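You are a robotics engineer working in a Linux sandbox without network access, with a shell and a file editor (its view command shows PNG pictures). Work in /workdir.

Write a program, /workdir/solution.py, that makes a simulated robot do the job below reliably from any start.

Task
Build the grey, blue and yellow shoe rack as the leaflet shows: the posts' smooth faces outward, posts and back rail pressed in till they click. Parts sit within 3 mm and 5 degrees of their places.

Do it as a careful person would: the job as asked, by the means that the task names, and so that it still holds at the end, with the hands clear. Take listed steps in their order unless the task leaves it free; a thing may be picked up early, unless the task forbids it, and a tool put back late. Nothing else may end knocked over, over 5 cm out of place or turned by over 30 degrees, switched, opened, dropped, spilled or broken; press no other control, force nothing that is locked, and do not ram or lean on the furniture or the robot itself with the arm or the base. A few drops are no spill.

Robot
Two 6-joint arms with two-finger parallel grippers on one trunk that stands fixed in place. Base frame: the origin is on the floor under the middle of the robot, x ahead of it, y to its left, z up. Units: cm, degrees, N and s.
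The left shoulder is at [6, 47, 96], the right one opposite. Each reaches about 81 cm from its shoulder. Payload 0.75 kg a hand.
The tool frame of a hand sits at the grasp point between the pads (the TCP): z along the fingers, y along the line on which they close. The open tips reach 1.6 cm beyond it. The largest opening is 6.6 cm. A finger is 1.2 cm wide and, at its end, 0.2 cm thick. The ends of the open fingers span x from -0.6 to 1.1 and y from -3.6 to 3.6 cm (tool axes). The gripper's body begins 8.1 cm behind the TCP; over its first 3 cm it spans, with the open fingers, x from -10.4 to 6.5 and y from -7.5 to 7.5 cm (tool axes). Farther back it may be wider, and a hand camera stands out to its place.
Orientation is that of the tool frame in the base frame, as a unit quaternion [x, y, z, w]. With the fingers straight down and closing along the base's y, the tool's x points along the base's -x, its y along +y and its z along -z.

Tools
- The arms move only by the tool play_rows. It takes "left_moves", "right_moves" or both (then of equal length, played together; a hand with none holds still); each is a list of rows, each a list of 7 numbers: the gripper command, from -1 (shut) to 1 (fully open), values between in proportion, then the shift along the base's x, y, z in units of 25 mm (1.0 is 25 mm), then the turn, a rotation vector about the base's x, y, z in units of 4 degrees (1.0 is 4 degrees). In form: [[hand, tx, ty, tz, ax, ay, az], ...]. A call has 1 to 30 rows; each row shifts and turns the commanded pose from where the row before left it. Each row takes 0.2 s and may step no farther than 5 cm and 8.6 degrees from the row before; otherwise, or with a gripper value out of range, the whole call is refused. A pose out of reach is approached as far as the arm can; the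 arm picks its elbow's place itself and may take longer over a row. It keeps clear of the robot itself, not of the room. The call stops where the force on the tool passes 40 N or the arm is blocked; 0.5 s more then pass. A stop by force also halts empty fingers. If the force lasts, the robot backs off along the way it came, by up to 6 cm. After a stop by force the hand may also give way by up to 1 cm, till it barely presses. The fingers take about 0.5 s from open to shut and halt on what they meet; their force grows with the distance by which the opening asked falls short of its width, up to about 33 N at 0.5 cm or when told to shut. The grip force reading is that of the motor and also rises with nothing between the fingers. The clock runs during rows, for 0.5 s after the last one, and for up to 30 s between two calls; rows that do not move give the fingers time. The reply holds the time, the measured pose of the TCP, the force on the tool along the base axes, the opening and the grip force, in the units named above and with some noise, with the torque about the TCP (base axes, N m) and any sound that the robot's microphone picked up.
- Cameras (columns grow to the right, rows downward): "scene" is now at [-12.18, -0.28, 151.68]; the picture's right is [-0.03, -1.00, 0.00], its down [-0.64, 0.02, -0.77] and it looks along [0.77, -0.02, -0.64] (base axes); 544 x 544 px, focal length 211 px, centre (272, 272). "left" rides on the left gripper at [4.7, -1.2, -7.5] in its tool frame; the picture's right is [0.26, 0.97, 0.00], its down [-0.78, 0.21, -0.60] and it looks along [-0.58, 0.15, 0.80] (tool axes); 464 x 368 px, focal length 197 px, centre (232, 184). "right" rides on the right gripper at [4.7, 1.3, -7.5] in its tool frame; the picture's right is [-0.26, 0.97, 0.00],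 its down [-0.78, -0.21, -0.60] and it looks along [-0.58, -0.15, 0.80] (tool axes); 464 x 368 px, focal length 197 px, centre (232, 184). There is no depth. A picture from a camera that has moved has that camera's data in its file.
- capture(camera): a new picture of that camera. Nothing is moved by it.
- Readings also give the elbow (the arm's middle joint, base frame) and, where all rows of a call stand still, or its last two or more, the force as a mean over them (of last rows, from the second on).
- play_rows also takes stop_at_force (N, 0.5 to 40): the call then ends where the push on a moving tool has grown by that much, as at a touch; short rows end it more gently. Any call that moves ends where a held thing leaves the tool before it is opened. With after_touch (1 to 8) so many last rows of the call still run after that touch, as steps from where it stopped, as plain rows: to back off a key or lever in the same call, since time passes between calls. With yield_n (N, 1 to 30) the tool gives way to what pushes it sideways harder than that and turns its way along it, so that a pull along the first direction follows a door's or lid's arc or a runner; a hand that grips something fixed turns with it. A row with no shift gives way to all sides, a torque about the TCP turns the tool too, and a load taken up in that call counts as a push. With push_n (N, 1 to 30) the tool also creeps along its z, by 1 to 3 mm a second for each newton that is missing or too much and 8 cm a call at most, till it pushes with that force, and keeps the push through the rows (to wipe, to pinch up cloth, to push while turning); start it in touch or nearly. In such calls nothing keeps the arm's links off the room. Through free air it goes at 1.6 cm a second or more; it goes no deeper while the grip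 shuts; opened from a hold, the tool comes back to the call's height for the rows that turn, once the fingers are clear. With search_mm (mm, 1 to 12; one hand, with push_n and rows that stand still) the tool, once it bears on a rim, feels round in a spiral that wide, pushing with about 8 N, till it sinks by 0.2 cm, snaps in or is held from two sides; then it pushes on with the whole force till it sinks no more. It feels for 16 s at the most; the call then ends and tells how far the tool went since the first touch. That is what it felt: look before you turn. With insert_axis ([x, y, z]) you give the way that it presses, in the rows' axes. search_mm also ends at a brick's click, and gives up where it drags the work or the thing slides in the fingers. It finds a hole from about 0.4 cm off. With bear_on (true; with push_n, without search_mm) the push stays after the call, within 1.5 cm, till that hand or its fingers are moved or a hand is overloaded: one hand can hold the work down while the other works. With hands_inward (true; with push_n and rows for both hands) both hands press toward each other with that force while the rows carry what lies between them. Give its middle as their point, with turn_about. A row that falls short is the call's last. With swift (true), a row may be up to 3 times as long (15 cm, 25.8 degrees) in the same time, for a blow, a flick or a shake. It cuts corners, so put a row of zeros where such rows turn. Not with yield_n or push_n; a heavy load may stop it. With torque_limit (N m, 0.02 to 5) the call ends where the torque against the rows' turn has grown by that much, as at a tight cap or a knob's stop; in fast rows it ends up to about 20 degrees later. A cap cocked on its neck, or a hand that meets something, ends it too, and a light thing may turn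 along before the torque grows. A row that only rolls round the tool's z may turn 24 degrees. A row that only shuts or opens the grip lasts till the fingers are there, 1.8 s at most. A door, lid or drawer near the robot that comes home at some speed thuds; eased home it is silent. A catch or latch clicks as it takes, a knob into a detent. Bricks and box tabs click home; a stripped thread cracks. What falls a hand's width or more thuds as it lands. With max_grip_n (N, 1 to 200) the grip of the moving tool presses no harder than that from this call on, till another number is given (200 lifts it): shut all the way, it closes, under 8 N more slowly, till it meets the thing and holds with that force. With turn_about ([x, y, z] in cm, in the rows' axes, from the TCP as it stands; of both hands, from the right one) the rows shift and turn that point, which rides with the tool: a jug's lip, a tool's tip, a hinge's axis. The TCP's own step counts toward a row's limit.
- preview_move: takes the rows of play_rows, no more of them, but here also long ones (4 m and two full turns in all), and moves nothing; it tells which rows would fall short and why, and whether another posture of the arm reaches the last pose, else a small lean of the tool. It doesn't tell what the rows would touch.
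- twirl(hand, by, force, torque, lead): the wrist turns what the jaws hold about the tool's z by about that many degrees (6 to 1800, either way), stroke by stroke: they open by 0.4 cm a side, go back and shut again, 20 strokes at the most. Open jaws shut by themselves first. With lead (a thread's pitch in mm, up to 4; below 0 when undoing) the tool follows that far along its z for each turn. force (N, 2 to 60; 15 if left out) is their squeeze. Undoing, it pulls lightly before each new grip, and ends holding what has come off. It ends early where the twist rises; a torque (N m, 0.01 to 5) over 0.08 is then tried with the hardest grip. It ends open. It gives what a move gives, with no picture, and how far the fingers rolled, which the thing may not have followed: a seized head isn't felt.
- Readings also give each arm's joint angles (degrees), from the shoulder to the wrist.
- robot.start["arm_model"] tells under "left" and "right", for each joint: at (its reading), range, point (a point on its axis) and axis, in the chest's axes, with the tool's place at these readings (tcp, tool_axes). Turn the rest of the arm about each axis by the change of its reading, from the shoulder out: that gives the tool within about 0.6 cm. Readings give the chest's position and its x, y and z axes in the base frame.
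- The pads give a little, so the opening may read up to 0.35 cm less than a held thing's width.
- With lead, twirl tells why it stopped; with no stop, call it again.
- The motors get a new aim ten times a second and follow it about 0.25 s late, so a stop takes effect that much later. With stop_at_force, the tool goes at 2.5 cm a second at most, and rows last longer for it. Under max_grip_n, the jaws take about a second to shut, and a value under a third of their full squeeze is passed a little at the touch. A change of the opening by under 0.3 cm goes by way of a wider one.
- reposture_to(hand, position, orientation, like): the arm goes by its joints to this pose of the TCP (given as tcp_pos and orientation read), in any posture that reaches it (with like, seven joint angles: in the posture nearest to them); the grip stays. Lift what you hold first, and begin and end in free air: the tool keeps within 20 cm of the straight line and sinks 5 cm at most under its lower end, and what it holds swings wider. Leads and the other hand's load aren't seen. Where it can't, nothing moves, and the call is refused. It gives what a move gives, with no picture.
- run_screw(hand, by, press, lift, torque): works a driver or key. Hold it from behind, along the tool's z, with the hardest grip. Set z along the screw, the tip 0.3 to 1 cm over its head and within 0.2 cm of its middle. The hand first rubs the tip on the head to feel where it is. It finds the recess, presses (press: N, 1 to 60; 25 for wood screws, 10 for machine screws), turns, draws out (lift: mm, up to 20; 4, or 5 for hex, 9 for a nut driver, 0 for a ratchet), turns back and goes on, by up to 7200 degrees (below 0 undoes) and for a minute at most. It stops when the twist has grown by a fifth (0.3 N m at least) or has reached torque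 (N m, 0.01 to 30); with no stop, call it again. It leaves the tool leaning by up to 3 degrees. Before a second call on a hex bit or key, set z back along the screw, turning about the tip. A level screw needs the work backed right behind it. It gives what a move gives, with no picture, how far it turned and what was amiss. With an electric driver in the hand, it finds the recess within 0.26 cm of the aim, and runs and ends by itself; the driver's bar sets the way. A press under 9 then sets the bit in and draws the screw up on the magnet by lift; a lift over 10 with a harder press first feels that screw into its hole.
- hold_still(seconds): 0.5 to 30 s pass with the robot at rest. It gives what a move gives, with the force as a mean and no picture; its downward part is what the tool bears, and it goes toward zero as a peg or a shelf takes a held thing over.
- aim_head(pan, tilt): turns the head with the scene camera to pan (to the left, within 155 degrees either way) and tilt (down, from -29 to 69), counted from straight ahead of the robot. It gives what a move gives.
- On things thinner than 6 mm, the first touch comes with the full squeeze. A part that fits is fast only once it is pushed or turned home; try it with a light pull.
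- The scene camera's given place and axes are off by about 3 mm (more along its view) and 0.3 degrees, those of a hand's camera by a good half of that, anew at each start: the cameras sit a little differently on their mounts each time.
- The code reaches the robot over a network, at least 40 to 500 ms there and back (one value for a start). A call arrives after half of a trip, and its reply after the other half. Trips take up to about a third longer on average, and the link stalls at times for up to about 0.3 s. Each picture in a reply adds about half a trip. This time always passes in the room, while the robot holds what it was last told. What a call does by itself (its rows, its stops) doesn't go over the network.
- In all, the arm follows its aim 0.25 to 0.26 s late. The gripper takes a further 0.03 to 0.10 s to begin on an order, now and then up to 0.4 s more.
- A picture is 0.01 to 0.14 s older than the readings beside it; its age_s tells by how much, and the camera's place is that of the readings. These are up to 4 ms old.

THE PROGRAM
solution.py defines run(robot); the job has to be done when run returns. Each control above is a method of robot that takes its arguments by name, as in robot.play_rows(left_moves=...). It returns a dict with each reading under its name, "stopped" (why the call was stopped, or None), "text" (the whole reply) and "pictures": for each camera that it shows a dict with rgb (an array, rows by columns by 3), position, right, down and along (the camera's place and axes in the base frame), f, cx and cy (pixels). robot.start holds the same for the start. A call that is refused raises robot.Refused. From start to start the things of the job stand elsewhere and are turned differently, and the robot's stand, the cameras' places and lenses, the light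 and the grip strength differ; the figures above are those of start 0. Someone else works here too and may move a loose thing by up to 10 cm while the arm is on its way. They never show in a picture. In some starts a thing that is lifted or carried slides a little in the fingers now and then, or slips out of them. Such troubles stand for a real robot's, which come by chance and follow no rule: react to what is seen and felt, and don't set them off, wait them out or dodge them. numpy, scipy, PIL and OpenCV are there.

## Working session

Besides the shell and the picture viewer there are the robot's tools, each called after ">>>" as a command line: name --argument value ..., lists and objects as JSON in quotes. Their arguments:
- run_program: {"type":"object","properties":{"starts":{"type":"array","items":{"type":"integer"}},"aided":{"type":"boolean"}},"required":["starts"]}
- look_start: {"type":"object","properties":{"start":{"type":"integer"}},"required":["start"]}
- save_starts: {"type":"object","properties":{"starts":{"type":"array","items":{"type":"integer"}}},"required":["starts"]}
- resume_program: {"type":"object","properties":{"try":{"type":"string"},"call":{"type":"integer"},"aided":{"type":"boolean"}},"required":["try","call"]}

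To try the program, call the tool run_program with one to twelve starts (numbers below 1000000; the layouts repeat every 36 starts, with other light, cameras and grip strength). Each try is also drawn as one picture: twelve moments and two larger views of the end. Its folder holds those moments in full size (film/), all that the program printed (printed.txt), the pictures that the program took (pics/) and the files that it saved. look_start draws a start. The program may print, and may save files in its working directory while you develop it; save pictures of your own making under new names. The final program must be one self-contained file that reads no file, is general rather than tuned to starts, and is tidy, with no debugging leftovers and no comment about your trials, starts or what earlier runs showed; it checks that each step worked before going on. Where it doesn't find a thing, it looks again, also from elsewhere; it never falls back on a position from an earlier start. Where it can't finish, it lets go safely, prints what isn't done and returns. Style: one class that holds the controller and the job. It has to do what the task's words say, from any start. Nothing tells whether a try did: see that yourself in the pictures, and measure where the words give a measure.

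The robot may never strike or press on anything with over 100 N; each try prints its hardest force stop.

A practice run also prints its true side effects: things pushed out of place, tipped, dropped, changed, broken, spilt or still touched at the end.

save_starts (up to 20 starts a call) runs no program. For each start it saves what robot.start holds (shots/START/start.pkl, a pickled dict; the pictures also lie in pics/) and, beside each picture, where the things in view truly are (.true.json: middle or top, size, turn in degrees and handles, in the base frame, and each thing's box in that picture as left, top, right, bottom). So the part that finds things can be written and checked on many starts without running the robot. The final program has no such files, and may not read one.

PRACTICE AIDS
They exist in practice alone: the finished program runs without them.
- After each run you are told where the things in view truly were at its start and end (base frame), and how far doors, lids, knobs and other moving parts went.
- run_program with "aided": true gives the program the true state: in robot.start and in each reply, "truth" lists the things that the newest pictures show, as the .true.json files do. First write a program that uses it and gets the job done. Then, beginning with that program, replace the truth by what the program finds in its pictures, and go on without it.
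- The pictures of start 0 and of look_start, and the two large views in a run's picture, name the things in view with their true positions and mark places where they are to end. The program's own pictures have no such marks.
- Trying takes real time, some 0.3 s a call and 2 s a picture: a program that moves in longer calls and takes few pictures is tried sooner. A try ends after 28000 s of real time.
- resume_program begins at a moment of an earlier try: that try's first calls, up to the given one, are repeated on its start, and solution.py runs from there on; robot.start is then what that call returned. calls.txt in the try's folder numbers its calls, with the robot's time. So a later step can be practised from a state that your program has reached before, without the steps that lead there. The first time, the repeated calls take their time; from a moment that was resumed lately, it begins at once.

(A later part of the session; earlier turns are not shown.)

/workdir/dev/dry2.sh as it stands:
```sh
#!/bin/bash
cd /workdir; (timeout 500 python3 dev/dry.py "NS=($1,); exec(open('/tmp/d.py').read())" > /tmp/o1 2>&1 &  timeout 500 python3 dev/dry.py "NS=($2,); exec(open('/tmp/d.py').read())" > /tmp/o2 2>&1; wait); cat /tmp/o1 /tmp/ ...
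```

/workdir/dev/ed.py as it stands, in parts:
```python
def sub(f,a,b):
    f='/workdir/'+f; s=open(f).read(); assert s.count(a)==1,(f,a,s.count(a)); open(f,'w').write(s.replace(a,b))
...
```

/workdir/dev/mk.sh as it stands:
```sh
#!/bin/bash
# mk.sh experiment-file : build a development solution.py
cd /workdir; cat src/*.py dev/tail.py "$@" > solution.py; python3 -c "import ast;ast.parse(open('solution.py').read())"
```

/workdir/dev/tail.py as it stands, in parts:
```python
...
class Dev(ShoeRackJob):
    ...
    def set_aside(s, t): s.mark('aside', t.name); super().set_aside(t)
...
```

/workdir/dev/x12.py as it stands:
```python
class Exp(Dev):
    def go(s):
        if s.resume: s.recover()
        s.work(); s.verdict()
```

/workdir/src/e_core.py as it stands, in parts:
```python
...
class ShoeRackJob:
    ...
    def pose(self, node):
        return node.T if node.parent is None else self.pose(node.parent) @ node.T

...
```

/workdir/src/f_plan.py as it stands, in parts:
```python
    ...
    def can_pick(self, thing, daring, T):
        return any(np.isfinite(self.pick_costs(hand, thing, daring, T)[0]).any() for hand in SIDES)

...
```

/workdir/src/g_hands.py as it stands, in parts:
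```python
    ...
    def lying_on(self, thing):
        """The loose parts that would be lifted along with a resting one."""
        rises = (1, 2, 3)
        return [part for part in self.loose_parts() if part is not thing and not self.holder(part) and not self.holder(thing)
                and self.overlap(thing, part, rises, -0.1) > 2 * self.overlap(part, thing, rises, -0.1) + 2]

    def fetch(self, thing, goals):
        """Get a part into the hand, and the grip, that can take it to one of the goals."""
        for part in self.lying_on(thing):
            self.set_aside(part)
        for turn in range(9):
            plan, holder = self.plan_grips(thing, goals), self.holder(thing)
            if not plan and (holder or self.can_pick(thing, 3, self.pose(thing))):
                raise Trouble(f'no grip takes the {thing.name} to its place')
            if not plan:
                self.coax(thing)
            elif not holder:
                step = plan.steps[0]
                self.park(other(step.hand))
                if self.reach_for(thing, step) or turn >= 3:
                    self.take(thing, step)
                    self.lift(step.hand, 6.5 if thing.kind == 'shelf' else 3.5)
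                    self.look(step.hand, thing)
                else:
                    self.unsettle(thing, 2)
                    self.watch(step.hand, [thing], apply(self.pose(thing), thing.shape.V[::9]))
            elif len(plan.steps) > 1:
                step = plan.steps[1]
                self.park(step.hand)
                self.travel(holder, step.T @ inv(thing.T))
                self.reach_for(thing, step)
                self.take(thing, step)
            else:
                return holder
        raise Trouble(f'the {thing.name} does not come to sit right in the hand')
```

View /tmp/m.png

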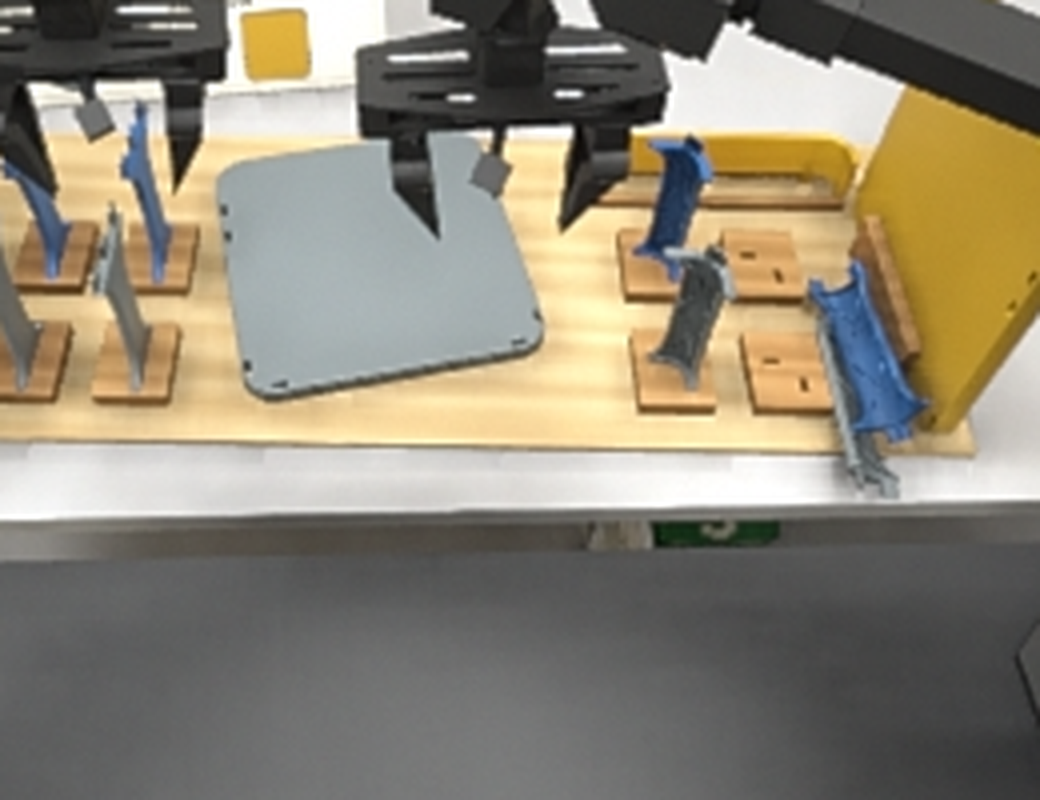

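```bash
cd /workdir && python3 - <<'E'
exec(open('/workdir/dev/ed.py').read())
sub('src/g_hands.py','''        for part in self.lying_on(thing):
            self.set_aside(part)
''','''        for part in self.lying_on(thing):
            if self.can_pick(part, 3, self.pose(part)):
                self.set_aside(part)
''')
E
cat dev/ed.py; dev/mk.sh dev/x12.py && time dev/dry2.sh 29,21 32
```

```text
def sub(f,a,b):
    f='/workdir/'+f; s=open(f).read(); assert s.count(a)==1,(f,a,s.count(a)); open(f,'w').write(s.replace(a,b))
def between(f,a,b,new):
    f='/workdir/'+f; s=open(f).read(); i=s.index(a); j=s.index(b,i) if b else len(s); open(f,'w').write(s[:i]+new+s[j:])
29  shoves 11 takes 21 calls 326 30 s travel cpu sum 8 max 1 rows mean 30 max 84
21  shoves 12 takes 19 calls 304 16 s travel cpu sum 7 max 1 rows mean 27 max 64
46.1 s
32  shoves 10 takes 22 calls 332 24 s travel cpu sum 11 max 1 rows mean 30 max 63
24.0 s
real	0m46.912s
user	1m6.370s
sys	0m0.648s
```

>>> run_program --starts '[2,5,7,9,11,12,19,21,25,29,26,32]' --aided true

```text
start 2: the program ran to its end; ended at 1571 s after 651 calls; force stops 0; side effects: none; picture: runs/036_start2/film.png
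truly, at the start (base frame, cm): grey rack shelf middle [50.6, -4.6, 75.7], turned -91.0 degrees; grey corner post middle [38.1, -24.7, 83.1], turned -91.0 degrees; grey side post middle [40.1, 17.0, 83.1], turned -91.0 degrees; grey side post middle [40.3, 26.0, 83.1], turned -91.0 degrees; blue rack shelf middle [47.0, 36.0, 88.0], turned -1.0 degrees; blue corner post middle [49.1, -25.0, 83.1], turned -91.0 degrees; blue corner post middle [38.2, -40.6, 76.8], turned 97.0 degrees; blue side post middle [51.1, 16.8, 83.1], turned -91.0 degrees; blue side post middle [51.3, 25.8, 83.1], turned -91.0 degrees; yellow rack shelf middle [45.2, -44.9, 88.0], turned -1.0 degrees; yellow back rail middle [59.7, -31.3, 77.9], turned -91.0 degrees; green football shirt middle [44.6, 49.7, 77.0], its own corners (two of the hem, then the upper outer ends) [[41.1, 50.8, 74.1], [42.1, 56.6, 74.2], [40.2, 52.9, 76.3], [48.1, 49.7, 74.1]], the middle of its top edge [48.0, 56.0, 74.2], 21% lying open; rack parts board middle [50.1, -4.5, 76.9], turned -91.0 degrees
truly, at the end (base frame, cm): grey rack shelf middle [50.4, -1.5, 75.7], turned 86.0 degrees; grey corner post middle [38.9, -11.0, 83.1], turned 176.0 degrees; grey corner post middle [40.4, 9.6, 83.1], turned 86.0 degrees; grey side post middle [56.7, 10.2, 83.1], turned 86.0 degrees; grey side post middle [54.9, -14.0, 83.1], turned -95.0 degrees; blue rack shelf middle [50.4, -1.5, 90.5], turned 86.0 degrees; blue corner post middle [38.8, -11.0, 97.9], turned 175.0 degrees; blue corner post middle [40.4, 9.6, 97.9], turned 87.0 degrees; blue side post middle [54.8, -14.0, 97.9], turned -94.0 degrees; blue side post middle [56.6, 10.2, 97.9], turned 86.0 degrees; yellow rack shelf middle [50.4, -1.5, 105.3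], turned 86.0 degrees; yellow back rail middle [39.3, -0.7, 107.7], turned 86.0 degrees
The rack is built.
cpu 68 s, 651 calls, time 1571

start 5: the program ran to its end; ended at 1251 s after 556 calls; force stops 0; side effects: none; picture: runs/036_start5/film.png
truly, at the start (base frame, cm): grey rack shelf middle [45.5, 4.9, 75.7], turned -85.0 degrees; grey corner post middle [33.9, -17.4, 83.1], turned -90.0 degrees; grey corner post middle [33.9, -26.4, 83.1], turned -90.0 degrees; grey side post middle [35.0, 24.4, 83.1], turned -90.0 degrees; grey side post middle [35.0, 33.4, 83.1], turned -90.0 degrees; blue rack shelf middle [41.5, 43.5, 88.0], turned 0.0 degrees; blue corner post middle [44.9, -17.4, 83.1], turned -90.0 degrees; blue corner post middle [43.9, -33.3, 82.9], turned -128.0 degrees; blue side post middle [46.0, 24.4, 83.1], turned -90.0 degrees; blue side post middle [46.0, 33.4, 83.1], turned -90.0 degrees; yellow rack shelf middle [41.5, -37.5, 88.0], turned 0.0 degrees; yellow back rail middle [61.7, -30.2, 76.7], turned 89.0 degrees; rack parts board middle [45.5, 3.0, 76.9], turned -90.0 degrees; green football shirt middle [39.6, 59.7, 77.0], its own corners (two of the hem, then the upper outer ends) [[36.1, 60.8, 74.1], [37.1, 66.6, 74.2], [35.2, 62.9, 76.3], [43.1, 59.7, 74.1]], the middle of its top edge [43.0, 66.0, 74.2], 21% lying open; shoe rack leaflet middle [78.3, 28.9, 87.3], turned -90.0 degrees
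truly, at the end (base frame, cm): grey rack shelf middle [41.2, 0.3, 75.7], turned 86.0 degrees; grey corner post middle [29.7, -9.2, 83.1], turned 177.0 degrees; grey corner post middle [31.1, 11.3, 83.1], turned 86.0 degrees; grey side post middle [47.4, 12.0, 83.1], turned 85.0 degrees; grey side post middle [45.7, -12.2, 83.1], turned -95.0 degrees; blue rack shelf middle [41.2, 0.3, 90.5], turned 86.0 degrees; blue corner post middle [29.7, -9.1, 97.9], turned 177.0 degrees; blue corner post middle [31.2, 11.4, 97.9], turned 88.0 degrees; blue side post middle [45.7, -12.1, 97.9], turned -95.0 degrees; blue side post middle [47.5, 12.0, 97.9], turned 86.0 degrees; yellow rack shelf middle [41.2, 0.3, 105.3], turned 86.0 degrees; yellow back rail middle [30.1, 1.2, 107.7], turned 86.0 degrees; green football shirt middle [39.6, 59.7, 77.0], its own corners (two of the hem, then the upper outer ends) [[36.1, 60.8, 74.1], [37.1, 66.6, 74.2], [35.2, 62.9, 76.3], [43.1, 59.7, 74.1]], the middle of its top edge [43.0, 66.0, 74.2], 21% lying open
The rack is built.
cpu 53 s, 556 calls, time 1251

start 7: the program ran to its end; ended at 1383 s after 537 calls; force stops 0; side effects: none; picture: runs/036_start7/film.png
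truly, at the start (base frame, cm): grey rack shelf middle [46.0, -7.0, 75.7], turned -90.0 degrees; grey corner post middle [62.6, -25.4, 78.0], turned -136.0 degrees; grey corner post middle [33.9, -36.4, 83.1], turned -90.0 degrees; grey side post middle [35.0, 14.4, 83.1], turned -90.0 degrees; grey side post middle [35.0, 23.4, 83.1], turned -90.0 degrees; blue rack shelf middle [41.5, 33.5, 88.0], turned 0.0 degrees; blue corner post middle [44.9, -27.4, 83.1], turned -90.0 degrees; blue corner post middle [44.9, -36.4, 83.1], turned -90.0 degrees; blue side post middle [46.0, 14.4, 83.1], turned -90.0 degrees; blue side post middle [46.0, 23.4, 83.1], turned -90.0 degrees; yellow rack shelf middle [41.5, -47.5, 88.0], turned 0.0 degrees; yellow back rail middle [70.5, -24.7, 77.0], turned 114.0 degrees; rack parts board middle [45.5, -7.0, 76.9], turned -90.0 degrees
truly, at the end (base frame, cm): grey rack shelf middle [45.3, -4.0, 75.7], turned 93.0 degrees; grey corner post middle [34.1, 5.8, 83.1], turned 94.0 degrees; grey corner post middle [35.0, -14.8, 83.1], turned -177.0 degrees; blue rack shelf middle [45.3, -4.0, 90.5], turned 93.0 degrees; blue corner post middle [35.0, -14.8, 97.9], turned -177.0 degrees; blue corner post middle [34.0, 5.7, 97.9], turned 93.0 degrees; blue side post middle [50.1, 8.3, 97.9], turned 92.0 degrees; blue side post middle [51.3, -15.9, 97.9], turned -88.0 degrees; yellow rack shelf middle [45.2, -4.0, 105.3], turned 93.0 degrees; green football shirt middle [39.6, 49.7, 77.0], its own corners (two of the hem, then the upper outer ends) [[36.1, 50.8, 74.1], [37.1, 56.6, 74.2], [35.2, 52.9, 76.3], [43.1, 49.7, 74.1]], the middle of its top edge [43.0, 56.0, 74.2], 21% lying open
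Not finished, since the yellow rail lies where no hand can move it. Not in place: yellow rail.
cpu 112 s, 537 calls, time 1382

start 9: the program ran to its end; ended at 1641 s after 758 calls; force stops 0; side effects: none; picture: runs/036_start9/film.png
truly, at the start (base frame, cm): grey rack shelf middle [40.8, -6.2, 75.7], turned 178.0 degrees; grey corner post middle [35.6, -25.6, 83.1], turned -91.0 degrees; grey corner post middle [35.4, -34.6, 83.1], turned -91.0 degrees; grey side post middle [37.7, 16.1, 83.1], turned -91.0 degrees; grey side post middle [38.0, 25.1, 83.1], turned -91.0 degrees; blue rack shelf middle [44.7, 35.1, 88.0], turned -1.0 degrees; blue corner post middle [48.0, -27.7, 76.4], turned 43.0 degrees; blue corner post middle [35.7, -40.7, 76.8], turned 94.0 degrees; blue side post middle [48.7, 15.8, 83.1], turned -91.0 degrees; blue side post middle [49.0, 24.8, 83.1], turned -91.0 degrees; yellow rack shelf middle [42.6, -45.9, 88.0], turned -1.0 degrees; yellow back rail middle [67.9, -27.3, 76.2], turned -80.0 degrees; rack parts board middle [47.7, -5.5, 76.9], turned -91.0 degrees
truly, at the end (base frame, cm): grey rack shelf middle [48.5, -6.1, 75.7], turned 91.0 degrees; grey corner post middle [37.9, -16.5, 83.1], turned 180.0 degrees; grey corner post middle [37.6, 4.1, 83.1], turned 91.0 degrees; grey side post middle [54.0, -18.1, 83.1], turned -90.0 degrees; blue rack shelf middle [48.6, -6.1, 90.5], turned 91.0 degrees; blue corner post middle [35.2, 11.8, 74.7], turned -93.0 degrees; blue corner post middle [33.9, -40.4, 76.8], turned 93.0 degrees; blue side post middle [48.1, 15.9, 83.1], turned -93.0 degrees; blue side post middle [48.5, 24.9, 83.1], turned -93.0 degrees; yellow rack shelf middle [40.9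, -45.8, 88.0], turned -2.0 degrees; yellow back rail middle [67.6, -27.6, 76.2], turned -78.0 degrees; green football shirt middle [39.6, 49.7, 77.0], its own corners (two of the hem, then the upper outer ends) [[36.1, 50.8, 74.1], [37.1, 56.6, 74.2], [35.2, 52.9, 76.3], [43.1, 49.7, 74.1]], the middle of its top edge [43.0, 56.0, 74.2], 21% lying open
Not finished, since the right hand has missed the blue corner post 1. Not in place: blue corner post 1, blue corner post 2, blue side post 1, blue side post 2, yellow shelf, yellow rail.
cpu 79 s, 758 calls, time 1641

start 11: the program ran to its end; ended at 1530 s after 696 calls; force stops 0; side effects: none; picture: runs/036_start11/film.png
truly, at the start (base frame, cm): grey rack shelf middle [57.9, 15.5, 75.7], turned -177.0 degrees; grey corner post middle [42.6, 3.0, 75.1], turned -170.0 degrees; grey corner post middle [43.9, -26.2, 82.9], turned -126.0 degrees; grey side post middle [40.4, 31.2, 83.1], turned -90.0 degrees; grey side post middle [40.3, 40.2, 83.1], turned -90.0 degrees; blue rack shelf middle [46.7, 50.4, 88.0], turned 0.0 degrees; blue corner post middle [50.6, -10.5, 83.1], turned -90.0 degrees; blue corner post middle [50.6, -19.5, 83.1], turned -90.0 degrees; blue side post middle [51.4, 31.3, 83.1], turned -90.0 degrees; blue side post middle [51.3, 40.3, 83.1], turned -90.0 degrees; yellow rack shelf middle [47.3, -30.6, 88.0], turned 0.0 degrees; yellow back rail middle [72.2, -21.5, 76.2], turned -100.0 degrees; rack parts board middle [51.0, 9.9, 76.9], turned -90.0 degrees
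truly, at the end (base frame, cm): grey rack shelf middle [48.7, 8.1, 75.7], turned 97.0 degrees; grey corner post middle [36.7, 16.9, 83.1], turned 97.0 degrees; grey corner post middle [39.3, -3.5, 83.1], turned -170.0 degrees; grey side post middle [55.6, -3.3, 83.1], turned -83.0 degrees; grey side post middle [52.6, 20.8, 83.1], turned 97.0 degrees; blue rack shelf middle [48.7, 8.0, 90.5], turned 97.0 degrees; blue corner post middle [36.7, 16.8, 97.9], turned 96.0 degrees; blue corner post middle [39.3, -3.5, 97.9], turned -171.0 degrees; blue side post middle [52.6, 20.7, 97.9], turned 97.0 degrees; blue side post middle [55.6, -3.3, 97.9], turned -83.0 degrees; yellow rack shelf middle [48.7, 8.1, 105.3], turned 97.0 degrees; yellow back rail middle [37.6, 6.6, 107.7], turned 98.0 degrees; green football shirt middle [44.6, 64.7, 77.0], its own corners (two of the hem, then the upper outer ends) [[41.1, 65.8, 74.1], [42.1, 71.6, 74.2], [40.2, 67.9, 76.3], [48.1, 64.7, 74.1]], the middle of its top edge [48.0, 71.0, 74.2], 21% lying open
The rack is built.
cpu 67 s, 696 calls, time 1530

start 12: the program ran to its end; ended at 1744 s after 640 calls; force stops 0; side effects: none; picture: runs/036_start12/film.png
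truly, at the start (base frame, cm): grey rack shelf middle [47.8, 3.9, 75.7], turned -173.0 degrees; grey corner post middle [37.7, -16.2, 76.9], turned 94.0 degrees; grey corner post middle [36.1, -29.9, 83.1], turned -88.0 degrees; grey side post middle [35.4, 20.9, 83.1], turned -88.0 degrees; grey side post middle [35.1, 29.9, 83.1], turned -88.0 degrees; blue rack shelf middle [41.2, 40.2, 88.0], turned 2.0 degrees; blue corner post middle [47.6, -21.3, 83.3], turned -88.0 degrees; blue corner post middle [45.0, -29.8, 78.5], turned -28.0 degrees; blue side post middle [46.4, 21.3, 83.1], turned -88.0 degrees; blue side post middle [46.1, 30.3, 83.1], turned -88.0 degrees; yellow rack shelf middle [44.0, -40.7, 88.0], turned 2.0 degrees; yellow back rail middle [57.7, -26.2, 77.9], turned -88.0 degrees; rack parts board middle [46.6, -0.1, 76.9], turned -88.0 degrees; green football shirt middle [39.6, 54.7, 77.0], its own corners (two of the hem, then the upper outer ends) [[36.1, 55.8, 74.1], [37.1, 61.6, 74.2], [35.2, 57.9, 76.3], [43.1, 54.7, 74.1]], the middle of its top edge [43.0, 61.0, 74.2], 21% lying open
truly, at the end (base frame, cm): grey rack shelf middle [44.9, -0.2, 75.7], turned 93.0 degrees; grey corner post middle [33.5, 9.5, 83.1], turned 94.0 degrees; grey corner post middle [34.7, -11.1, 83.1], turned -177.0 degrees; grey side post middle [51.0, -12.0, 83.1], turned -87.0 degrees; grey side post middle [49.6, 12.2, 83.1], turned 94.0 degrees; blue rack shelf middle [44.9, -0.3, 90.5], turned 93.0 degrees; blue corner post middle [34.7, -11.2, 97.9], turned -177.0 degrees; blue corner post middle [33.5, 9.3, 97.9], turned 92.0 degrees; blue side post middle [51.0, -12.1, 97.9], turned -87.0 degrees; blue side post middle [49.6, 12.1, 97.9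], turned 93.0 degrees; yellow rack shelf middle [44.9, -0.3, 105.3], turned 93.0 degrees; yellow back rail middle [33.8, -1.0, 107.7], turned 93.0 degrees
The rack is built.
cpu 79 s, 640 calls, time 1743

start 19: the program ran to its end; ended at 1557 s after 619 calls; force stops 0; side effects: none; picture: runs/036_start19/film.png
truly, at the start (base frame, cm): grey rack shelf middle [51.8, -5.1, 75.7], turned 171.0 degrees; grey corner post middle [38.9, -27.4, 83.1], turned -90.0 degrees; grey corner post middle [53.7, -43.2, 77.6], turned -91.0 degrees; grey side post middle [40.0, 14.4, 83.1], turned -90.0 degrees; grey side post middle [40.0, 23.4, 83.1], turned -90.0 degrees; blue rack shelf middle [46.5, 33.5, 88.0], turned 0.0 degrees; blue corner post middle [49.9, -27.4, 83.1], turned -90.0 degrees; blue corner post middle [49.1, -42.0, 78.1], turned 90.0 degrees; blue side post middle [51.0, 14.4, 83.1], turned -90.0 degrees; blue side post middle [51.0, 23.4, 83.1], turned -90.0 degrees; yellow rack shelf middle [46.5, -47.5, 88.0], turned 0.0 degrees; yellow back rail middle [77.8, -31.2, 77.0], turned 62.0 degrees; rack parts board middle [50.5, -7.0, 76.9], turned -90.0 degrees
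truly, at the end (base frame, cm): grey rack shelf middle [50.0, -3.5, 75.7], turned 93.0 degrees; grey corner post middle [39.9, -14.4, 83.1], turned -177.0 degrees; grey corner post middle [38.7, 6.1, 83.1], turned 93.0 degrees; grey side post middle [54.7, 8.9, 83.1], turned 93.0 degrees; grey side post middle [56.1, -15.3, 83.1], turned -87.0 degrees; blue rack shelf middle [50.0, -3.6, 90.5], turned 93.0 degrees; blue corner post middle [39.9, -14.5, 97.9], turned -177.0 degrees; blue corner post middle [38.6, 6.0, 97.9], turned 93.0 degrees; blue side post middle [56.1, -15.4, 97.9], turned -87.0 degrees; blue side post middle [54.7, 8.8, 97.9], turned 93.0 degrees; yellow rack shelf middle [50.0, -3.6, 105.3], turned 94.0 degrees; yellow back rail middle [38.9, -4.3, 107.7], turned 93.0 degrees; green football shirt middle [44.6, 49.7, 77.0], its own corners (two of the hem, then the upper outer ends) [[41.1, 50.8, 74.1], [42.1, 56.6, 74.2], [40.2, 52.9, 76.3], [48.1, 49.7, 74.1]], the middle of its top edge [48.0, 56.0, 74.2], 21% lying open; green football shirt middle [64.4, 54.3, 77.0], its own corners (two of the hem, then the upper outer ends) [[67.9, 53.2, 74.1], [66.9, 47.4, 74.2], [68.8, 51.1, 76.3], [60.9, 54.3, 74.1]], the middle of its top edge [61.0, 48.0, 74.2], 21% lying open
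The rack is built.
cpu 64 s, 619 calls, time 1556

start 21: the program ran to its end; ended at 1302 s after 544 calls; force stops 0; side effects: none; picture: runs/036_start21/film.png
truly, at the start (base frame, cm): grey rack shelf middle [52.3, -2.0, 75.7], turned -5.0 degrees; grey corner post middle [33.9, -22.5, 83.1], turned -90.0 degrees; grey corner post middle [36.3, -37.6, 82.8], turned -130.0 degrees; grey side post middle [35.0, 19.3, 83.1], turned -90.0 degrees; grey side post middle [35.0, 28.3, 83.1], turned -90.0 degrees; blue rack shelf middle [42.0, 38.5, 88.0], turned 0.0 degrees; blue corner post middle [45.9, -16.1, 75.9], turned 115.0 degrees; blue corner post middle [44.9, -31.5, 83.1], turned -90.0 degrees; blue side post middle [46.0, 19.3, 83.1], turned -90.0 degrees; blue side post middle [46.0, 28.3, 83.1], turned -90.0 degrees; yellow rack shelf middle [41.5, -42.5, 88.0], turned 0.0 degrees; yellow back rail middle [76.1, -18.7, 77.0], turned 109.0 degrees; rack parts board middle [45.5, -2.0, 76.9], turned -90.0 degrees; green football shirt middle [39.6, 54.7, 77.0], its own corners (two of the hem, then the upper outer ends) [[36.1, 55.8, 74.1], [37.1, 61.6, 74.2], [35.2, 57.9, 76.3], [43.1, 54.7, 74.1]], the middle of its top edge [43.0, 61.0, 74.2], 21% lying open
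truly, at the end (base frame, cm): grey rack shelf middle [44.1, -0.2, 75.7], turned 89.0 degrees; grey corner post middle [33.1, -10.3, 83.1], turned -180.0 degrees; grey corner post middle [33.5, 10.3, 83.1], turned 90.0 degrees; grey side post middle [49.7, 11.8, 83.1], turned 89.0 degrees; grey side post middle [49.3, -12.4, 83.1], turned -92.0 degrees; blue rack shelf middle [44.0, -0.2, 90.5], turned 89.0 degrees; blue corner post middle [33.4, 10.3, 97.9], turned 90.0 degrees; blue corner post middle [33.0, -10.3, 97.9], turned -179.0 degrees; blue side post middle [49.2, -12.5, 97.9], turned -91.0 degrees; blue side post middle [49.6, 11.8, 97.9], turned 89.0 degrees; yellow rack shelf middle [44.0, -0.2, 105.3], turned 89.0 degrees; yellow back rail middle [32.9, 0.0, 107.7], turned 89.0 degrees; green football shirt middle [39.6, 54.7, 77.0], its own corners (two of the hem, then the upper outer ends) [[36.1, 55.8, 74.1], [37.1, 61.6, 74.2], [35.2, 57.9, 76.3], [43.1, 54.7, 74.1]], the middle of its top edge [43.0, 61.0, 74.2], 21% lying open; green football shirt middle [59.4, 59.3, 77.0], its own corners (two of the hem, then the upper outer ends) [[62.9, 58.2, 74.1], [61.9, 52.4, 74.2], [63.8, 56.1, 76.3], [55.9, 59.3, 74.1]], the middle of its top edge [56.0, 53.0, 74.2], 21% lying open; shoe rack leaflet middle [79.4, 24.5, 87.3], turned -96.0 degrees
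The rack is built.
cpu 61 s, 544 calls, time 1302

start 25: the program ran to its end; ended at 1609 s after 641 calls; force stops 0; side effects: none; picture: runs/036_start25/film.png
truly, at the start (base frame, cm): grey rack shelf middle [53.2, -6.3, 75.7], turned -87.0 degrees; grey corner post middle [37.1, -32.1, 77.1], turned 12.0 degrees; grey corner post middle [34.9, -40.3, 76.8], turned 71.0 degrees; grey side post middle [41.1, 14.5, 83.1], turned -87.0 degrees; grey side post middle [40.7, 23.5, 83.1], turned -87.0 degrees; blue rack shelf middle [46.6, 34.0, 88.0], turned 3.0 degrees; blue corner post middle [54.2, -34.6, 78.5], turned -147.0 degrees; blue corner post middle [44.1, -42.6, 77.7], turned 103.0 degrees; blue side post middle [52.1, 15.1, 83.1], turned -87.0 degrees; blue side post middle [51.6, 24.1, 83.1], turned -87.0 degrees; yellow rack shelf middle [50.8, -46.9, 88.0], turned 3.0 degrees; yellow back rail middle [64.2, -32.2, 77.9], turned -87.0 degrees; rack parts board middle [52.7, -6.3, 76.9], turned -87.0 degrees
truly, at the end (base frame, cm): grey rack shelf middle [51.9, -2.5, 75.7], turned 97.0 degrees; grey corner post middle [42.5, -14.1, 83.1], turned -173.0 degrees; grey corner post middle [40.0, 6.4, 83.1], turned 97.0 degrees; grey side post middle [58.8, -13.9, 83.1], turned -84.0 degrees; grey side post middle [55.8, 10.2, 83.1], turned 97.0 degrees; blue rack shelf middle [51.9, -2.6, 90.5], turned 97.0 degrees; blue corner post middle [40.0, 6.3, 97.9], turned 98.0 degrees; blue corner post middle [42.4, -14.1, 97.9], turned -174.0 degrees; blue side post middle [58.7, -14.0, 97.9], turned -84.0 degrees; blue side post middle [55.8, 10.1, 97.9], turned 96.0 degrees; yellow rack shelf middle [51.9, -2.5,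 105.3], turned 97.0 degrees; yellow back rail middle [40.9, -3.9, 107.7], turned 97.0 degrees; rack parts board middle [53.1, -6.2, 76.9], turned -87.0 degrees
The rack is built.
cpu 72 s, 641 calls, time 1609

start 29: the program ran to its end; ended at 1474 s after 625 calls; force stops 0; side effects: none; picture: runs/036_start29/film.png
truly, at the start (base frame, cm): grey rack shelf middle [49.5, 2.2, 75.7], turned 101.0 degrees; grey corner post middle [35.5, -21.2, 83.1], turned -92.0 degrees; grey corner post middle [33.2, -35.9, 76.9], turned -90.0 degrees; grey side post middle [38.2, 20.5, 83.1], turned -92.0 degrees; grey side post middle [38.6, 29.5, 83.1], turned -92.0 degrees; blue rack shelf middle [45.5, 39.4, 88.0], turned -2.0 degrees; blue corner post middle [46.5, -21.7, 83.1], turned -92.0 degrees; blue corner post middle [37.3, -36.7, 77.9], turned 86.0 degrees; blue side post middle [49.2, 20.1, 83.1], turned -92.0 degrees; blue side post middle [49.6, 29.1, 83.1], turned -92.0 degrees; yellow rack shelf middle [42.2, -41.6, 88.0], turned -2.0 degrees; yellow back rail middle [56.9, -28.2, 77.9], turned -92.0 degrees; rack parts board middle [47.8, -1.3, 76.9], turned -92.0 degrees
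truly, at the end (base frame, cm): grey rack shelf middle [45.0, -2.2, 75.7], turned 91.0 degrees; grey corner post middle [34.3, -12.6, 83.1], turned -177.0 degrees; grey corner post middle [33.9, 7.9, 83.1], turned 90.0 degrees; grey side post middle [50.1, 10.1, 83.1], turned 90.0 degrees; grey side post middle [50.6, -14.2, 83.1], turned -90.0 degrees; blue rack shelf middle [44.9, -2.2, 90.5], turned 91.0 degrees; blue corner post middle [34.3, -12.7, 97.9], turned -179.0 degrees; blue corner post middle [33.9, 7.9, 97.9], turned 90.0 degrees; blue side post middle [50.5, -14.2, 97.9], turned -88.0 degrees; blue side post middle [50.0, 10.1, 97.9], turned 90.0 degrees; yellow rack shelf middle [44.9, -2.2, 105.3], turned 91.0 degrees; yellow back rail middle [33.7, -2.4, 107.7], turned 91.0 degrees
The rack is built.
cpu 71 s, 625 calls, time 1474

start 26: the program ran to its end; ended at 1767 s after 679 calls; force stops 0; side effects: none; picture: runs/036_start26/film.png
truly, at the start (base frame, cm): grey rack shelf middle [57.2, -2.2, 75.7], turned -169.0 degrees; grey corner post middle [43.7, -21.1, 76.8], turned -80.0 degrees; grey corner post middle [73.0, -35.9, 75.9], turned -172.0 degrees; grey side post middle [41.3, 14.9, 83.1], turned -89.0 degrees; grey side post middle [41.1, 23.9, 83.1], turned -89.0 degrees; blue rack shelf middle [47.3, 34.2, 88.0], turned 1.0 degrees; blue corner post middle [37.0, -15.1, 76.8], turned 84.0 degrees; blue side post middle [52.3, 15.2, 83.1], turned -89.0 degrees; blue side post middle [52.1, 24.2, 83.1], turned -89.0 degrees; yellow rack shelf middle [49.2, -46.8, 88.0], turned 1.0 degrees; yellow back rail middle [63.0, -32.5, 77.9], turned -89.0 degrees; rack parts board middle [52.3, -6.2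, 76.9], turned -89.0 degrees
truly, at the end (base frame, cm): grey rack shelf middle [51.8, -2.5, 75.7], turned 94.0 degrees; grey corner post middle [40.2, 7.0, 83.1], turned 96.0 degrees; grey corner post middle [41.8, -13.6, 83.1], turned -176.0 degrees; grey side post middle [58.1, -14.2, 83.1], turned -87.0 degrees; grey side post middle [56.2, 10.0, 83.1], turned 95.0 degrees; blue rack shelf middle [51.7, -2.5, 90.5], turned 94.0 degrees; blue corner post middle [41.8, -13.6, 97.9], turned -176.0 degrees; blue corner post middle [40.2, 6.9, 97.9], turned 95.0 degrees; blue side post middle [58.0, -14.2, 97.9], turned -85.0 degrees; blue side post middle [56.2, 10.0, 97.9], turned 94.0 degrees; yellow rack shelf middle [51.7, -2.5, 105.3], turned 94.0 degrees; yellow back rail middle [40.5, -3.3, 107.7], turned 94.0 degrees; green football shirt middle [44.6, 49.7, 77.0], its own corners (two of the hem, then the upper outer ends) [[41.1, 50.8, 74.1], [42.1, 56.6, 74.2], [40.2, 52.9, 76.3], [48.1, 49.7, 74.1]], the middle of its top edge [48.0, 56.0, 74.2], 21% lying open; green football shirt middle [64.4, 54.3, 77.0], its own corners (two of the hem, then the upper outer ends) [[67.9, 53.2, 74.1], [66.9, 47.4, 74.2], [68.8, 51.1, 76.3], [60.9, 54.3, 74.1]], the middle of its top edge [61.0, 48.0, 74.2], 21% lying open
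The rack is built.
cpu 75 s, 679 calls, time 1766

start 32: the program ran to its end; ended at 1550 s after 600 calls; force stops 0; side effects: none; picture: runs/036_start32/film.png
truly, at the start (base frame, cm): grey rack shelf middle [53.1, 0.1, 75.7], turned 95.0 degrees; grey corner post middle [41.7, -24.6, 83.1], turned -90.0 degrees; grey corner post middle [60.9, -40.2, 82.9], turned -143.0 degrees; grey side post middle [42.5, 17.3, 83.1], turned -90.0 degrees; grey side post middle [42.4, 26.3, 83.1], turned -90.0 degrees; blue rack shelf middle [48.9, 36.4, 88.0], turned 0.0 degrees; blue corner post middle [52.7, -24.5, 83.1], turned -90.0 degrees; blue corner post middle [48.7, -54.7, 75.9], turned 123.0 degrees; blue side post middle [53.5, 17.3, 83.1], turned -90.0 degrees; blue side post middle [53.4, 26.3, 83.1], turned -90.0 degrees; yellow rack shelf middle [49.4, -44.5, 88.0], turned 0.0 degrees; yellow back rail middle [75.2, -34.7, 76.2], turned -107.0 degrees; rack parts board middle [53.1, -4.1, 76.9], turned -90.0 degrees
truly, at the end (base frame, cm): grey rack shelf middle [51.6, -0.6, 75.7], turned 98.0 degrees; grey corner post middle [42.2, -12.2, 83.1], turned -172.0 degrees; grey corner post middle [39.5, 8.2, 83.1], turned 99.0 degrees; grey side post middle [58.5, -11.9, 83.1], turned -83.0 degrees; grey side post middle [55.3, 12.1, 83.1], turned 97.0 degrees; blue rack shelf middle [51.6, -0.6, 90.5], turned 97.0 degrees; blue corner post middle [42.1, -12.2, 97.9], turned -172.0 degrees; blue corner post middle [39.5, 8.2, 97.9], turned 97.0 degrees; blue side post middle [58.4, -12.0, 97.9], turned -82.0 degrees; blue side post middle [55.4, 12.1, 97.9], turned 97.0 degrees; yellow rack shelf middle [51.5, -0.6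, 105.3], turned 97.0 degrees; yellow back rail middle [40.4, -2.0, 107.7], turned 97.0 degrees
The rack is built.
cpu 69 s, 600 calls, time 1549
```

```bash
cd /workdir; cat dev/nt.sh; for s in 2 5 7 9 11 12 19 21 25 29 26 32; do echo "== $s"; grep -E "TROUBLE|VERDICT|TRUTH" runs/036_start$s/notes.txt | cut -c1-190 | head -24; done
```

```text
#!/bin/bash
# nt.sh run [from [to]] : notes without the routine lines; X= extra pattern to drop, ALL=1 keeps looks
for r in /workdir/runs/$1; do echo "== $(basename $r)"; sed -E 's/\{.*\}//; s/(force )?stops so far: [0-9]*, the hardest at [0-9]* N//; s/  */ /g' $r/notes.txt | awk -F'[][]' -v a=${2:-0} -v b=${3:-99999} '/^\[/{on=($2>=a&&$2<=b)} /^\[/&&on' | grep -v -E "play (left|right)?( right)? *\|? *$|${X:-zzz}" | ([ -n "$ALL" ] && cat || grep -v -E "\] (look|holder|lines|orient| stroke|stroke|upright|play)") | cut -c1-${W:-130}; done
== 2
[71] TROUBLE the grey shelf has been moved
[125] TROUBLE the grey shelf has been moved
[327] TROUBLE the right hand has missed the blue corner post 1
[361] TROUBLE the grey shelf has been moved
[651] VERDICT 0.04/0.06/0 0.09/0.06/0 0.10/0.03/0 0.09/0.03/0 0.05/0.06/0 0.15/0.06/0 0.25/0.03/0 0.15/0.03/0 0.00/-0.03/0 0.00/-0.06/0 0.05/-0.04/0
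== 5
[272] TRUTH grey shelf known None off [-1.2 -1.9 -0. ] tilt 0
[272] TRUTH grey corner post 1 known None off [-0.5 -2.7  0. ] tilt 0
[272] TRUTH grey corner post 2 known None off [-2.  -2.7  0. ] tilt 0
[272] TRUTH grey side post 1 known None off [-2.1 -1.5  0. ] tilt 0
[272] TRUTH grey side post 2 known None off [-0.5 -1.5  0. ] tilt 0
[288] TROUBLE the grey shelf has been moved
[296] TRUTH grey shelf known None off [ 0.2  0.2 -0.1] tilt 0
[296] TRUTH grey corner post 1 known None off [ 0.2  0.3 -0. ] tilt 0
[296] TRUTH grey corner post 2 known None off [ 0.2  0.2 -0. ] tilt 0
[296] TRUTH grey side post 1 known None off [ 0.2  0.1 -0. ] tilt 0
[296] TRUTH grey side post 2 known None off [-0.   0.3 -0. ] tilt 0
[479] TRUTH yellow shelf known right off [1.9 0.1 0.1] tilt 11
[501] TRUTH yellow shelf known left off [ 0.3 -0.1 -0.2] tilt 2
[556] VERDICT 0.04/0.06/0 0.05/0.06/0 0.14/0.03/0 0.09/0.03/0 0.15/0.06/0 0.15/0.06/0 0.18/0.03/0 0.05/0.03/0 0.00/-0.03/0 0.00/-0.06/0 0.13/-0.04/0
== 7
[159] TROUBLE the right hand has missed the grey corner post 1
[164] TRUTH grey corner post 1 known None off [ 1.8  2.4 -1.2] tilt 96
[165] TRUTH grey corner post 1 known None off [ 0.1  0.8 -0.9] tilt 96
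[181] TRUTH yellow rail known None off [0.2 1.  3.3] tilt 16
[185] TRUTH yellow rail known None off [-15.1  20.4   1.5] tilt 90
[236] TRUTH yellow rail known None off [-14.2  19.5   1.5] tilt 90
[523] TROUBLE the yellow rail has been moved
[536] TROUBLE the yellow rail lies where no hand can move it
[537] TROUBLE the yellow rail lies where no hand can move it
[537] TROUBLE the yellow rail lies where no hand can move it
[537] TROUBLE the yellow rail lies where no hand can move it
[537] TROUBLE the yellow rail lies where no hand can move it
[537] TROUBLE the yellow rail lies where no hand can move it
[537] TROUBLE the yellow rail lies where no hand can move it
[537] TROUBLE the yellow rail lies where no hand can move it
[537] TROUBLE the yellow rail lies where no hand can move it
[537] VERDICT 0.15/0.06/0 0.08/0.06/0 0.08/0.03/0 0.05/0.03/0 0.12/0.06/0 0.15/0.06/0 0.13/0.03/0 0.15/0.03/0 0.00/-0.03/0 0.10/-0.06/0
== 9
[46] TROUBLE the right hand has missed the blue corner post 1
[56] TROUBLE the right hand has missed the blue corner post 1
[67] TROUBLE the blue corner post 1 has rolled in the fingers
[102] TRUTH blue corner post 1 known None off [1.2 0.  0. ] tilt 88
[414] TROUBLE the blue corner post 1 does not go in
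[435] TRUTH blue corner post 1 known left off [-2.5 -1.6  0. ] tilt 13
[435] TRUTH yellow rail known None off [-2.1 -1.1  0.1] tilt 97
[436] TRUTH blue corner post 1 known left off [-1.5 -0.7  0. ] tilt 13
[436] TRUTH yellow rail known None off [-0.8 -0.1  0.1] tilt 97
[488] TRUTH blue shelf known None off [-0.6  0.7  1.6] tilt 7
[490] TROUBLE the grey shelf has been moved
[498] TRUTH blue shelf known None off [-0.2 -0.3 -0.1] tilt 0
[568] TROUBLE the blue corner post 1 does not go in
[585] TROUBLE the right hand has missed the blue corner post 1
[599] TROUBLE the right hand has missed the blue corner post 1
[614] TROUBLE the right hand has missed the blue corner post 1
[623] TROUBLE the blue corner post 1 has shifted in the fingers
[652] TRUTH blue corner post 1 known left off [ 0.   0.3 -0.3] tilt 5
[678] TRUTH grey shelf known None off [ 1.7 -0.8 -0. ] tilt 0
[678] TRUTH grey corner post 1 known None off [ 2.1 -1.1  0.1] tilt 0
[678] TRUTH grey corner post 2 known None off [ 1.3 -1.2  0. ] tilt 0
[678] TRUTH blue shelf known None off [ 1.7 -0.8 -0. ] tilt 0
[705] TROUBLE the blue corner post 1 does not go in
[714] TRUTH grey side post 2 known None off [1.7 0.5 0. ] tilt 0
== 11
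[405] TROUBLE the blue shelf does not drop over the tabs
[696] VERDICT 0.09/0.06/0 0.12/0.06/0 0.22/0.03/0 0.09/0.03/0 0.05/0.06/0 0.09/0.06/0 0.15/0.03/0 0.05/0.03/0 0.10/-0.03/0 0.00/-0.06/0 0.14/-0.04/0
== 12
[253] TROUBLE the blue shelf has slipped out of the fingers
[308] TROUBLE the grey shelf has been moved
[386] TROUBLE the blue corner post 1 has slipped out of the fingers
[414] TROUBLE the blue corner post 1 has rolled in the fingers
[640] VERDICT 0.07/0.06/0 0.07/0.06/0 0.24/0.03/0 0.15/0.03/0 0.05/0.06/0 0.17/0.06/0 0.08/0.03/0 0.20/0.03/0 0.10/-0.03/0 0.10/-0.06/0 0.22/-0.04/0
== 19
[481] TRUTH blue side post 1 known left off [-0.2 -1.2 -0.6] tilt 92
[541] TRUTH blue side post 1 known None off [-0.   0.1  0. ] tilt 0
[619] VERDICT 0.16/0.06/0 0.14/0.06/0 0.21/0.03/0 0.24/0.03/0 0.17/0.06/0 0.05/0.06/0 0.08/0.03/0 0.20/0.03/0 0.10/-0.03/0 0.10/-0.06/0 0.22/-0.04/0
== 21
[544] VERDICT 0.03/0.06/0 0.03/0.06/0 0.07/0.03/0 0.11/0.03/0 0.13/0.06/0 0.10/0.06/0 0.21/0.03/0 0.22/0.03/0 0.10/-0.03/0 0.10/-0.06/0 0.03/-0.04/0
== 25
[641] VERDICT 0.09/0.06/0 0.09/0.06/0 0.05/0.03/0 0.15/0.03/0 0.05/0.06/0 0.09/0.06/0 0.19/0.03/0 0.15/0.03/0 0.10/-0.03/0 0.00/-0.06/0 0.09/-0.04/0
== 29
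[109] TRUTH blue corner post 2 known None off [-0.3 -0.4  3.5] tilt 91
[113] TRUTH blue corner post 2 known None off [2.  4.8 0.7] tilt 90
[337] TROUBLE the blue corner post 2 has been moved
[349] TRUTH blue corner post 2 known None off [-0.1  0.1  0. ] tilt 90
[625] VERDICT 0.12/0.06/0 0.11/0.06/0 0.07/0.03/0 0.11/0.03/0 0.21/0.06/0 0.13/0.06/0 0.22/0.03/0 0.30/0.03/0 0.10/-0.03/0 0.10/-0.06/0 0.13/-0.04/0
== 26
[679] VERDICT 0.10/0.06/0 0.09/0.06/0 0.09/0.03/0 0.16/0.03/0 0.05/0.06/0 0.25/0.06/0 0.15/0.03/0 0.25/0.03/0 0.10/-0.03/0 0.10/-0.06/0 0.16/-0.04/0
== 32
[85] TROUBLE the right hand has missed the grey corner post 2
[564] TROUBLE the yellow rail has shifted in the fingers
[600] VERDICT 0.17/0.06/0 0.10/0.06/0 0.26/0.03/0 0.10/0.03/0 0.25/0.06/0 0.11/0.06/0 0.38/0.03/0 0.09/0.03/0 0.00/-0.03/0 0.10/-0.06/0 0.21/-0.04/0
```

```bash
cd /workdir && python3 dev/tw.py 036 | tail -8; grep -h spiral runs/036_*/notes.txt | cut -c1-120
```

```text
_start5 460 blue -1 r grip z12.7 way [-0.   0.7 -0.7] est before +0.3 click +1.4 shelf moved -1.0 TRUE -1.0 sd 1.2 s0.93 rows 3
_start7 233 grey +1 l grip z11.9 way [-0.  -0.3 -1. ] est before +0.3 click -0.3 shelf moved +0.2 TRUE +0.3 sd 1.1 s0.65 rows 22
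_start7 272 grey -1 r grip z12.8 way [-0.   0.7 -0.7] est before +0.7 click +0.2 shelf moved +0.7 TRUE -1.0 sd 1.9 s0.89 rows 22
_start7 431 blue +1 l grip z 8.0 way [-0.  -0.6 -0.8] est before +1.1 click -0.8 shelf moved +1.0 TRUE -1.0 sd 1.8 s0.60 rows 22
_start7 472 blue -1 r grip z13.0 way [-0.   0.7 -0.7] est before +0.4 click -0.4 shelf moved +1.0 TRUE -1.6 sd 2.5 s0.92 rows 3
_start9 240 grey +1 l grip z11.8 way [-0.  -0.2 -1. ] est before +1.0 click -0.1 shelf moved +0.4 TRUE +0.0 sd 1.4 s0.65 rows 22
_start9 281 grey -1 r grip z12.5 way [-0.   0.7 -0.7] est before +0.6 click +0.2 shelf moved +0.5 TRUE -1.8 sd 1.5 s0.90 rows 20
rms [1.08 0.73] corr -0.024268166359858692
[343] spiral [0. 0. 0.] [1.51 1.39 1.71 1.58] [-0.15  0.34]
[356] spiral [ 0.  0. -0.] [2.12 2.37 2.   2.26] [-0.19  0.66]
[366] spiral [ 0. -0.  0.] [1.67 1.66 1.64 1.62] [-0.26  0.21]
[379] spiral [-0.  0.  0.] [2.07 1.93 2.02 1.86] [-0.3   0.18]
[391] spiral [-0.  0.  0.] [1.87 1.66 1.96 1.74] [-0.15  0.15]
[403] spiral [ 0.  0. -0.] [1.6  1.72 1.49 1.61] [0.03 0.18]
[437] spiral [0. 0. 0.] [ 0.06  0.01 -0.   -0.06] [0.1  0.12]
[637] spiral [0. 0. 0.] [-0.04  0.07  0.05  0.17] [-0.23 -0.08]
[300] spiral [0. 0. 0.] [1.55 1.6  1.47 1.52] [0.28 0.36]
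[340] spiral [0. 0. 0.] [-0.02  0.04 -0.09 -0.03] [-0.03 -0.06]
[572] spiral [0. 0. 0.] [-0.01 -0.01 -0.02 -0.02] [0.02 0.01]
[336] spiral [0. 0. 0.] [-0.05 -0.08 -0.04 -0.08] [0.44 0.03]
[577] spiral [0. 0. 0.] [-0.03  0.05  0.02  0.1 ] [-0.27  0.07]
[315] spiral [0. 0. 0.] [-0.04 -0.15 -0.   -0.12] [ 0.04 -0.14]
[588] spiral [0. 0. 0.] [-0.    0.01  0.06  0.06] [-0.02  0.06]
[275] spiral [0. 0. 0.] [ 0.03 -0.06 -0.03 -0.13] [-0.15 -0.03]
[465] spiral [0. 0. 0.] [-0.07 -0.06  0.08  0.1 ] [-0.25 -0.07]
[335] spiral [0. 0. 0.] [0.08 0.03 0.07 0.03] [-0.06  0.08]
[582] spiral [0. 0. 0.] [-0.01  0.01  0.02  0.04] [-0.08  0.15]
[397] spiral [0. 0. 0.] [0.06 0.04 0.03 0.01] [-0.03  0.04]
[623] spiral [0. 0. 0.] [-0.1  -0.04 -0.03  0.04] [0.01 0.14]
[298] spiral [0. 0. 0.] [0.18 0.09 0.13 0.03] [-0.    0.17]
[559] spiral [0. 0. 0.] [-0.03 -0.16  0.01 -0.13] [-0.18  0.1 ]
[294] spiral [0. 0. 0.] [ 0.03  0.   -0.01 -0.04] [ 0.22 -0.04]
[528] spiral [0. 0. 0.] [-0.03 -0.01  0.07  0.09] [-0.13 -0.07]
[318] spiral [0. 0. 0.] [-0.14 -0.12 -0.07 -0.05] [ 0.06 -0.09]
[506] spiral [0. 0. 0.] [-0.01 -0.06  0.04 -0.02] [0.03 0.05]
[316] spiral [0. 0. 0.] [-0.1  -0.13 -0.05 -0.08] [ 0.02 -0.06]
[514] spiral [0. 0. 0.] [-0.19 -0.2  -0.18 -0.2 ] [0.19 0.08]
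[321] spiral [0. 0. 0.] [0.05 0.09 0.   0.05] [-0.08  0.01]
```

```bash
cd /workdir && ALL=1 W=170 dev/nt.sh 036_start7 140 200; ls runs/036_start7/dbg | grep jpg | awk -F. '$1>145 && $1<200' | tr '\n' ' '
```

```text
== 036_start7
[140] look left grey shelf n265 s0.92 d[0.0, 0.0, -0.0, 0.0, -0.1, -0.1] grey corner post 2 n137 s0.90 d[-0.0, 0.1, -0.1, 2.4, 0.8, 3.1]
[142] landed 2 [-0.03 -0.01 -0. ]
[143] stroke [-0.15 -0.05 -1.16]
[144] play right heard: snap
[147] look left grey shelf n254 s0.83 (130 0.97) d[0.9, 0.8, -0.0, 0.0, 0.1, 0.9]
[147] MARK mount grey corner post 1
[152] look right grey corner post 1 n203 s0.95 d[-0.0, -0.0, 0.1, 0.8, -0.6, -0.5]
[152] take right grey corner post 1 [-1.6 0. 2.2] [0.8 0. 0.6] 3.6 at [ 59. -24. 79.] [ 0.3 -0.2 -0.9]
[159] width 5.76
[159] TROUBLE the right hand has missed the grey corner post 1
[159] MARK recover
[161] MARK mount grey corner post 1
[164] look right grey corner post 1 n201 s0.55 d[2.4, 1.1, -0.4, -18.3, 6.3, -7.2]
[164] TRUTH grey corner post 1 known None off [ 1.8 2.4 -1.2] tilt 96
[165] look right grey corner post 1 n217 s0.62 d[1.9, 1.7, -0.3, -6.7, 7.4, -8.1]
[165] TRUTH grey corner post 1 known None off [ 0.1 0.8 -0.9] tilt 96
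[169] look right grey corner post 1 n139 s0.77 d[-0.6, 0.9, -0.5, -10.1, -5.5, -2.2]
[172] look right grey corner post 1 n203 s0.64 d[0.0, -0.2, -0.1, -0.2, -0.2, 0.2]
[172] take right grey corner post 1 [-0.9 -1.5 9. ] [ 0.4 0.9 -0. ] 1.0 at [ 64. -26. 76.] [ 0.3 0.4 -0.8]
[178] width 0.53
[181] look right grey corner post 1 n143 s0.92 d[0.2, 0.1, 0.0, 3.3, -5.2, -1.1]
[181] TRUTH yellow rail known None off [0.2 1. 3.3] tilt 16
[185] look left grey corner post 1 n124 s0.68 d[0.0, 0.1, 0.2, 1.4, 0.2, 0.3]
[185] TRUTH yellow rail known None off [-15.1 20.4 1.5] tilt 90
[185] take left grey corner post 1 [-0.4 0. 12.5] [ 0. 0. -1.] 0.8 at [46. -4. 95.] [ 0.3 -0.6 -0.8]
[192] width 0.56
[192] MARK press grey corner post 1
[197] look right grey shelf n233 s0.89 (25 0.23) d[0.2, -0.1, -0.1, 0.1, -0.3, 0.1] grey corner post 1 n193 s0.68 d[-0.1, -0.7, 0.5, -2.4, -0.4, 3.7]
147.jpg 152.jpg 164.jpg 165.jpg 169.jpg 172.jpg 181.jpg 185.jpg 197.jpg 
```

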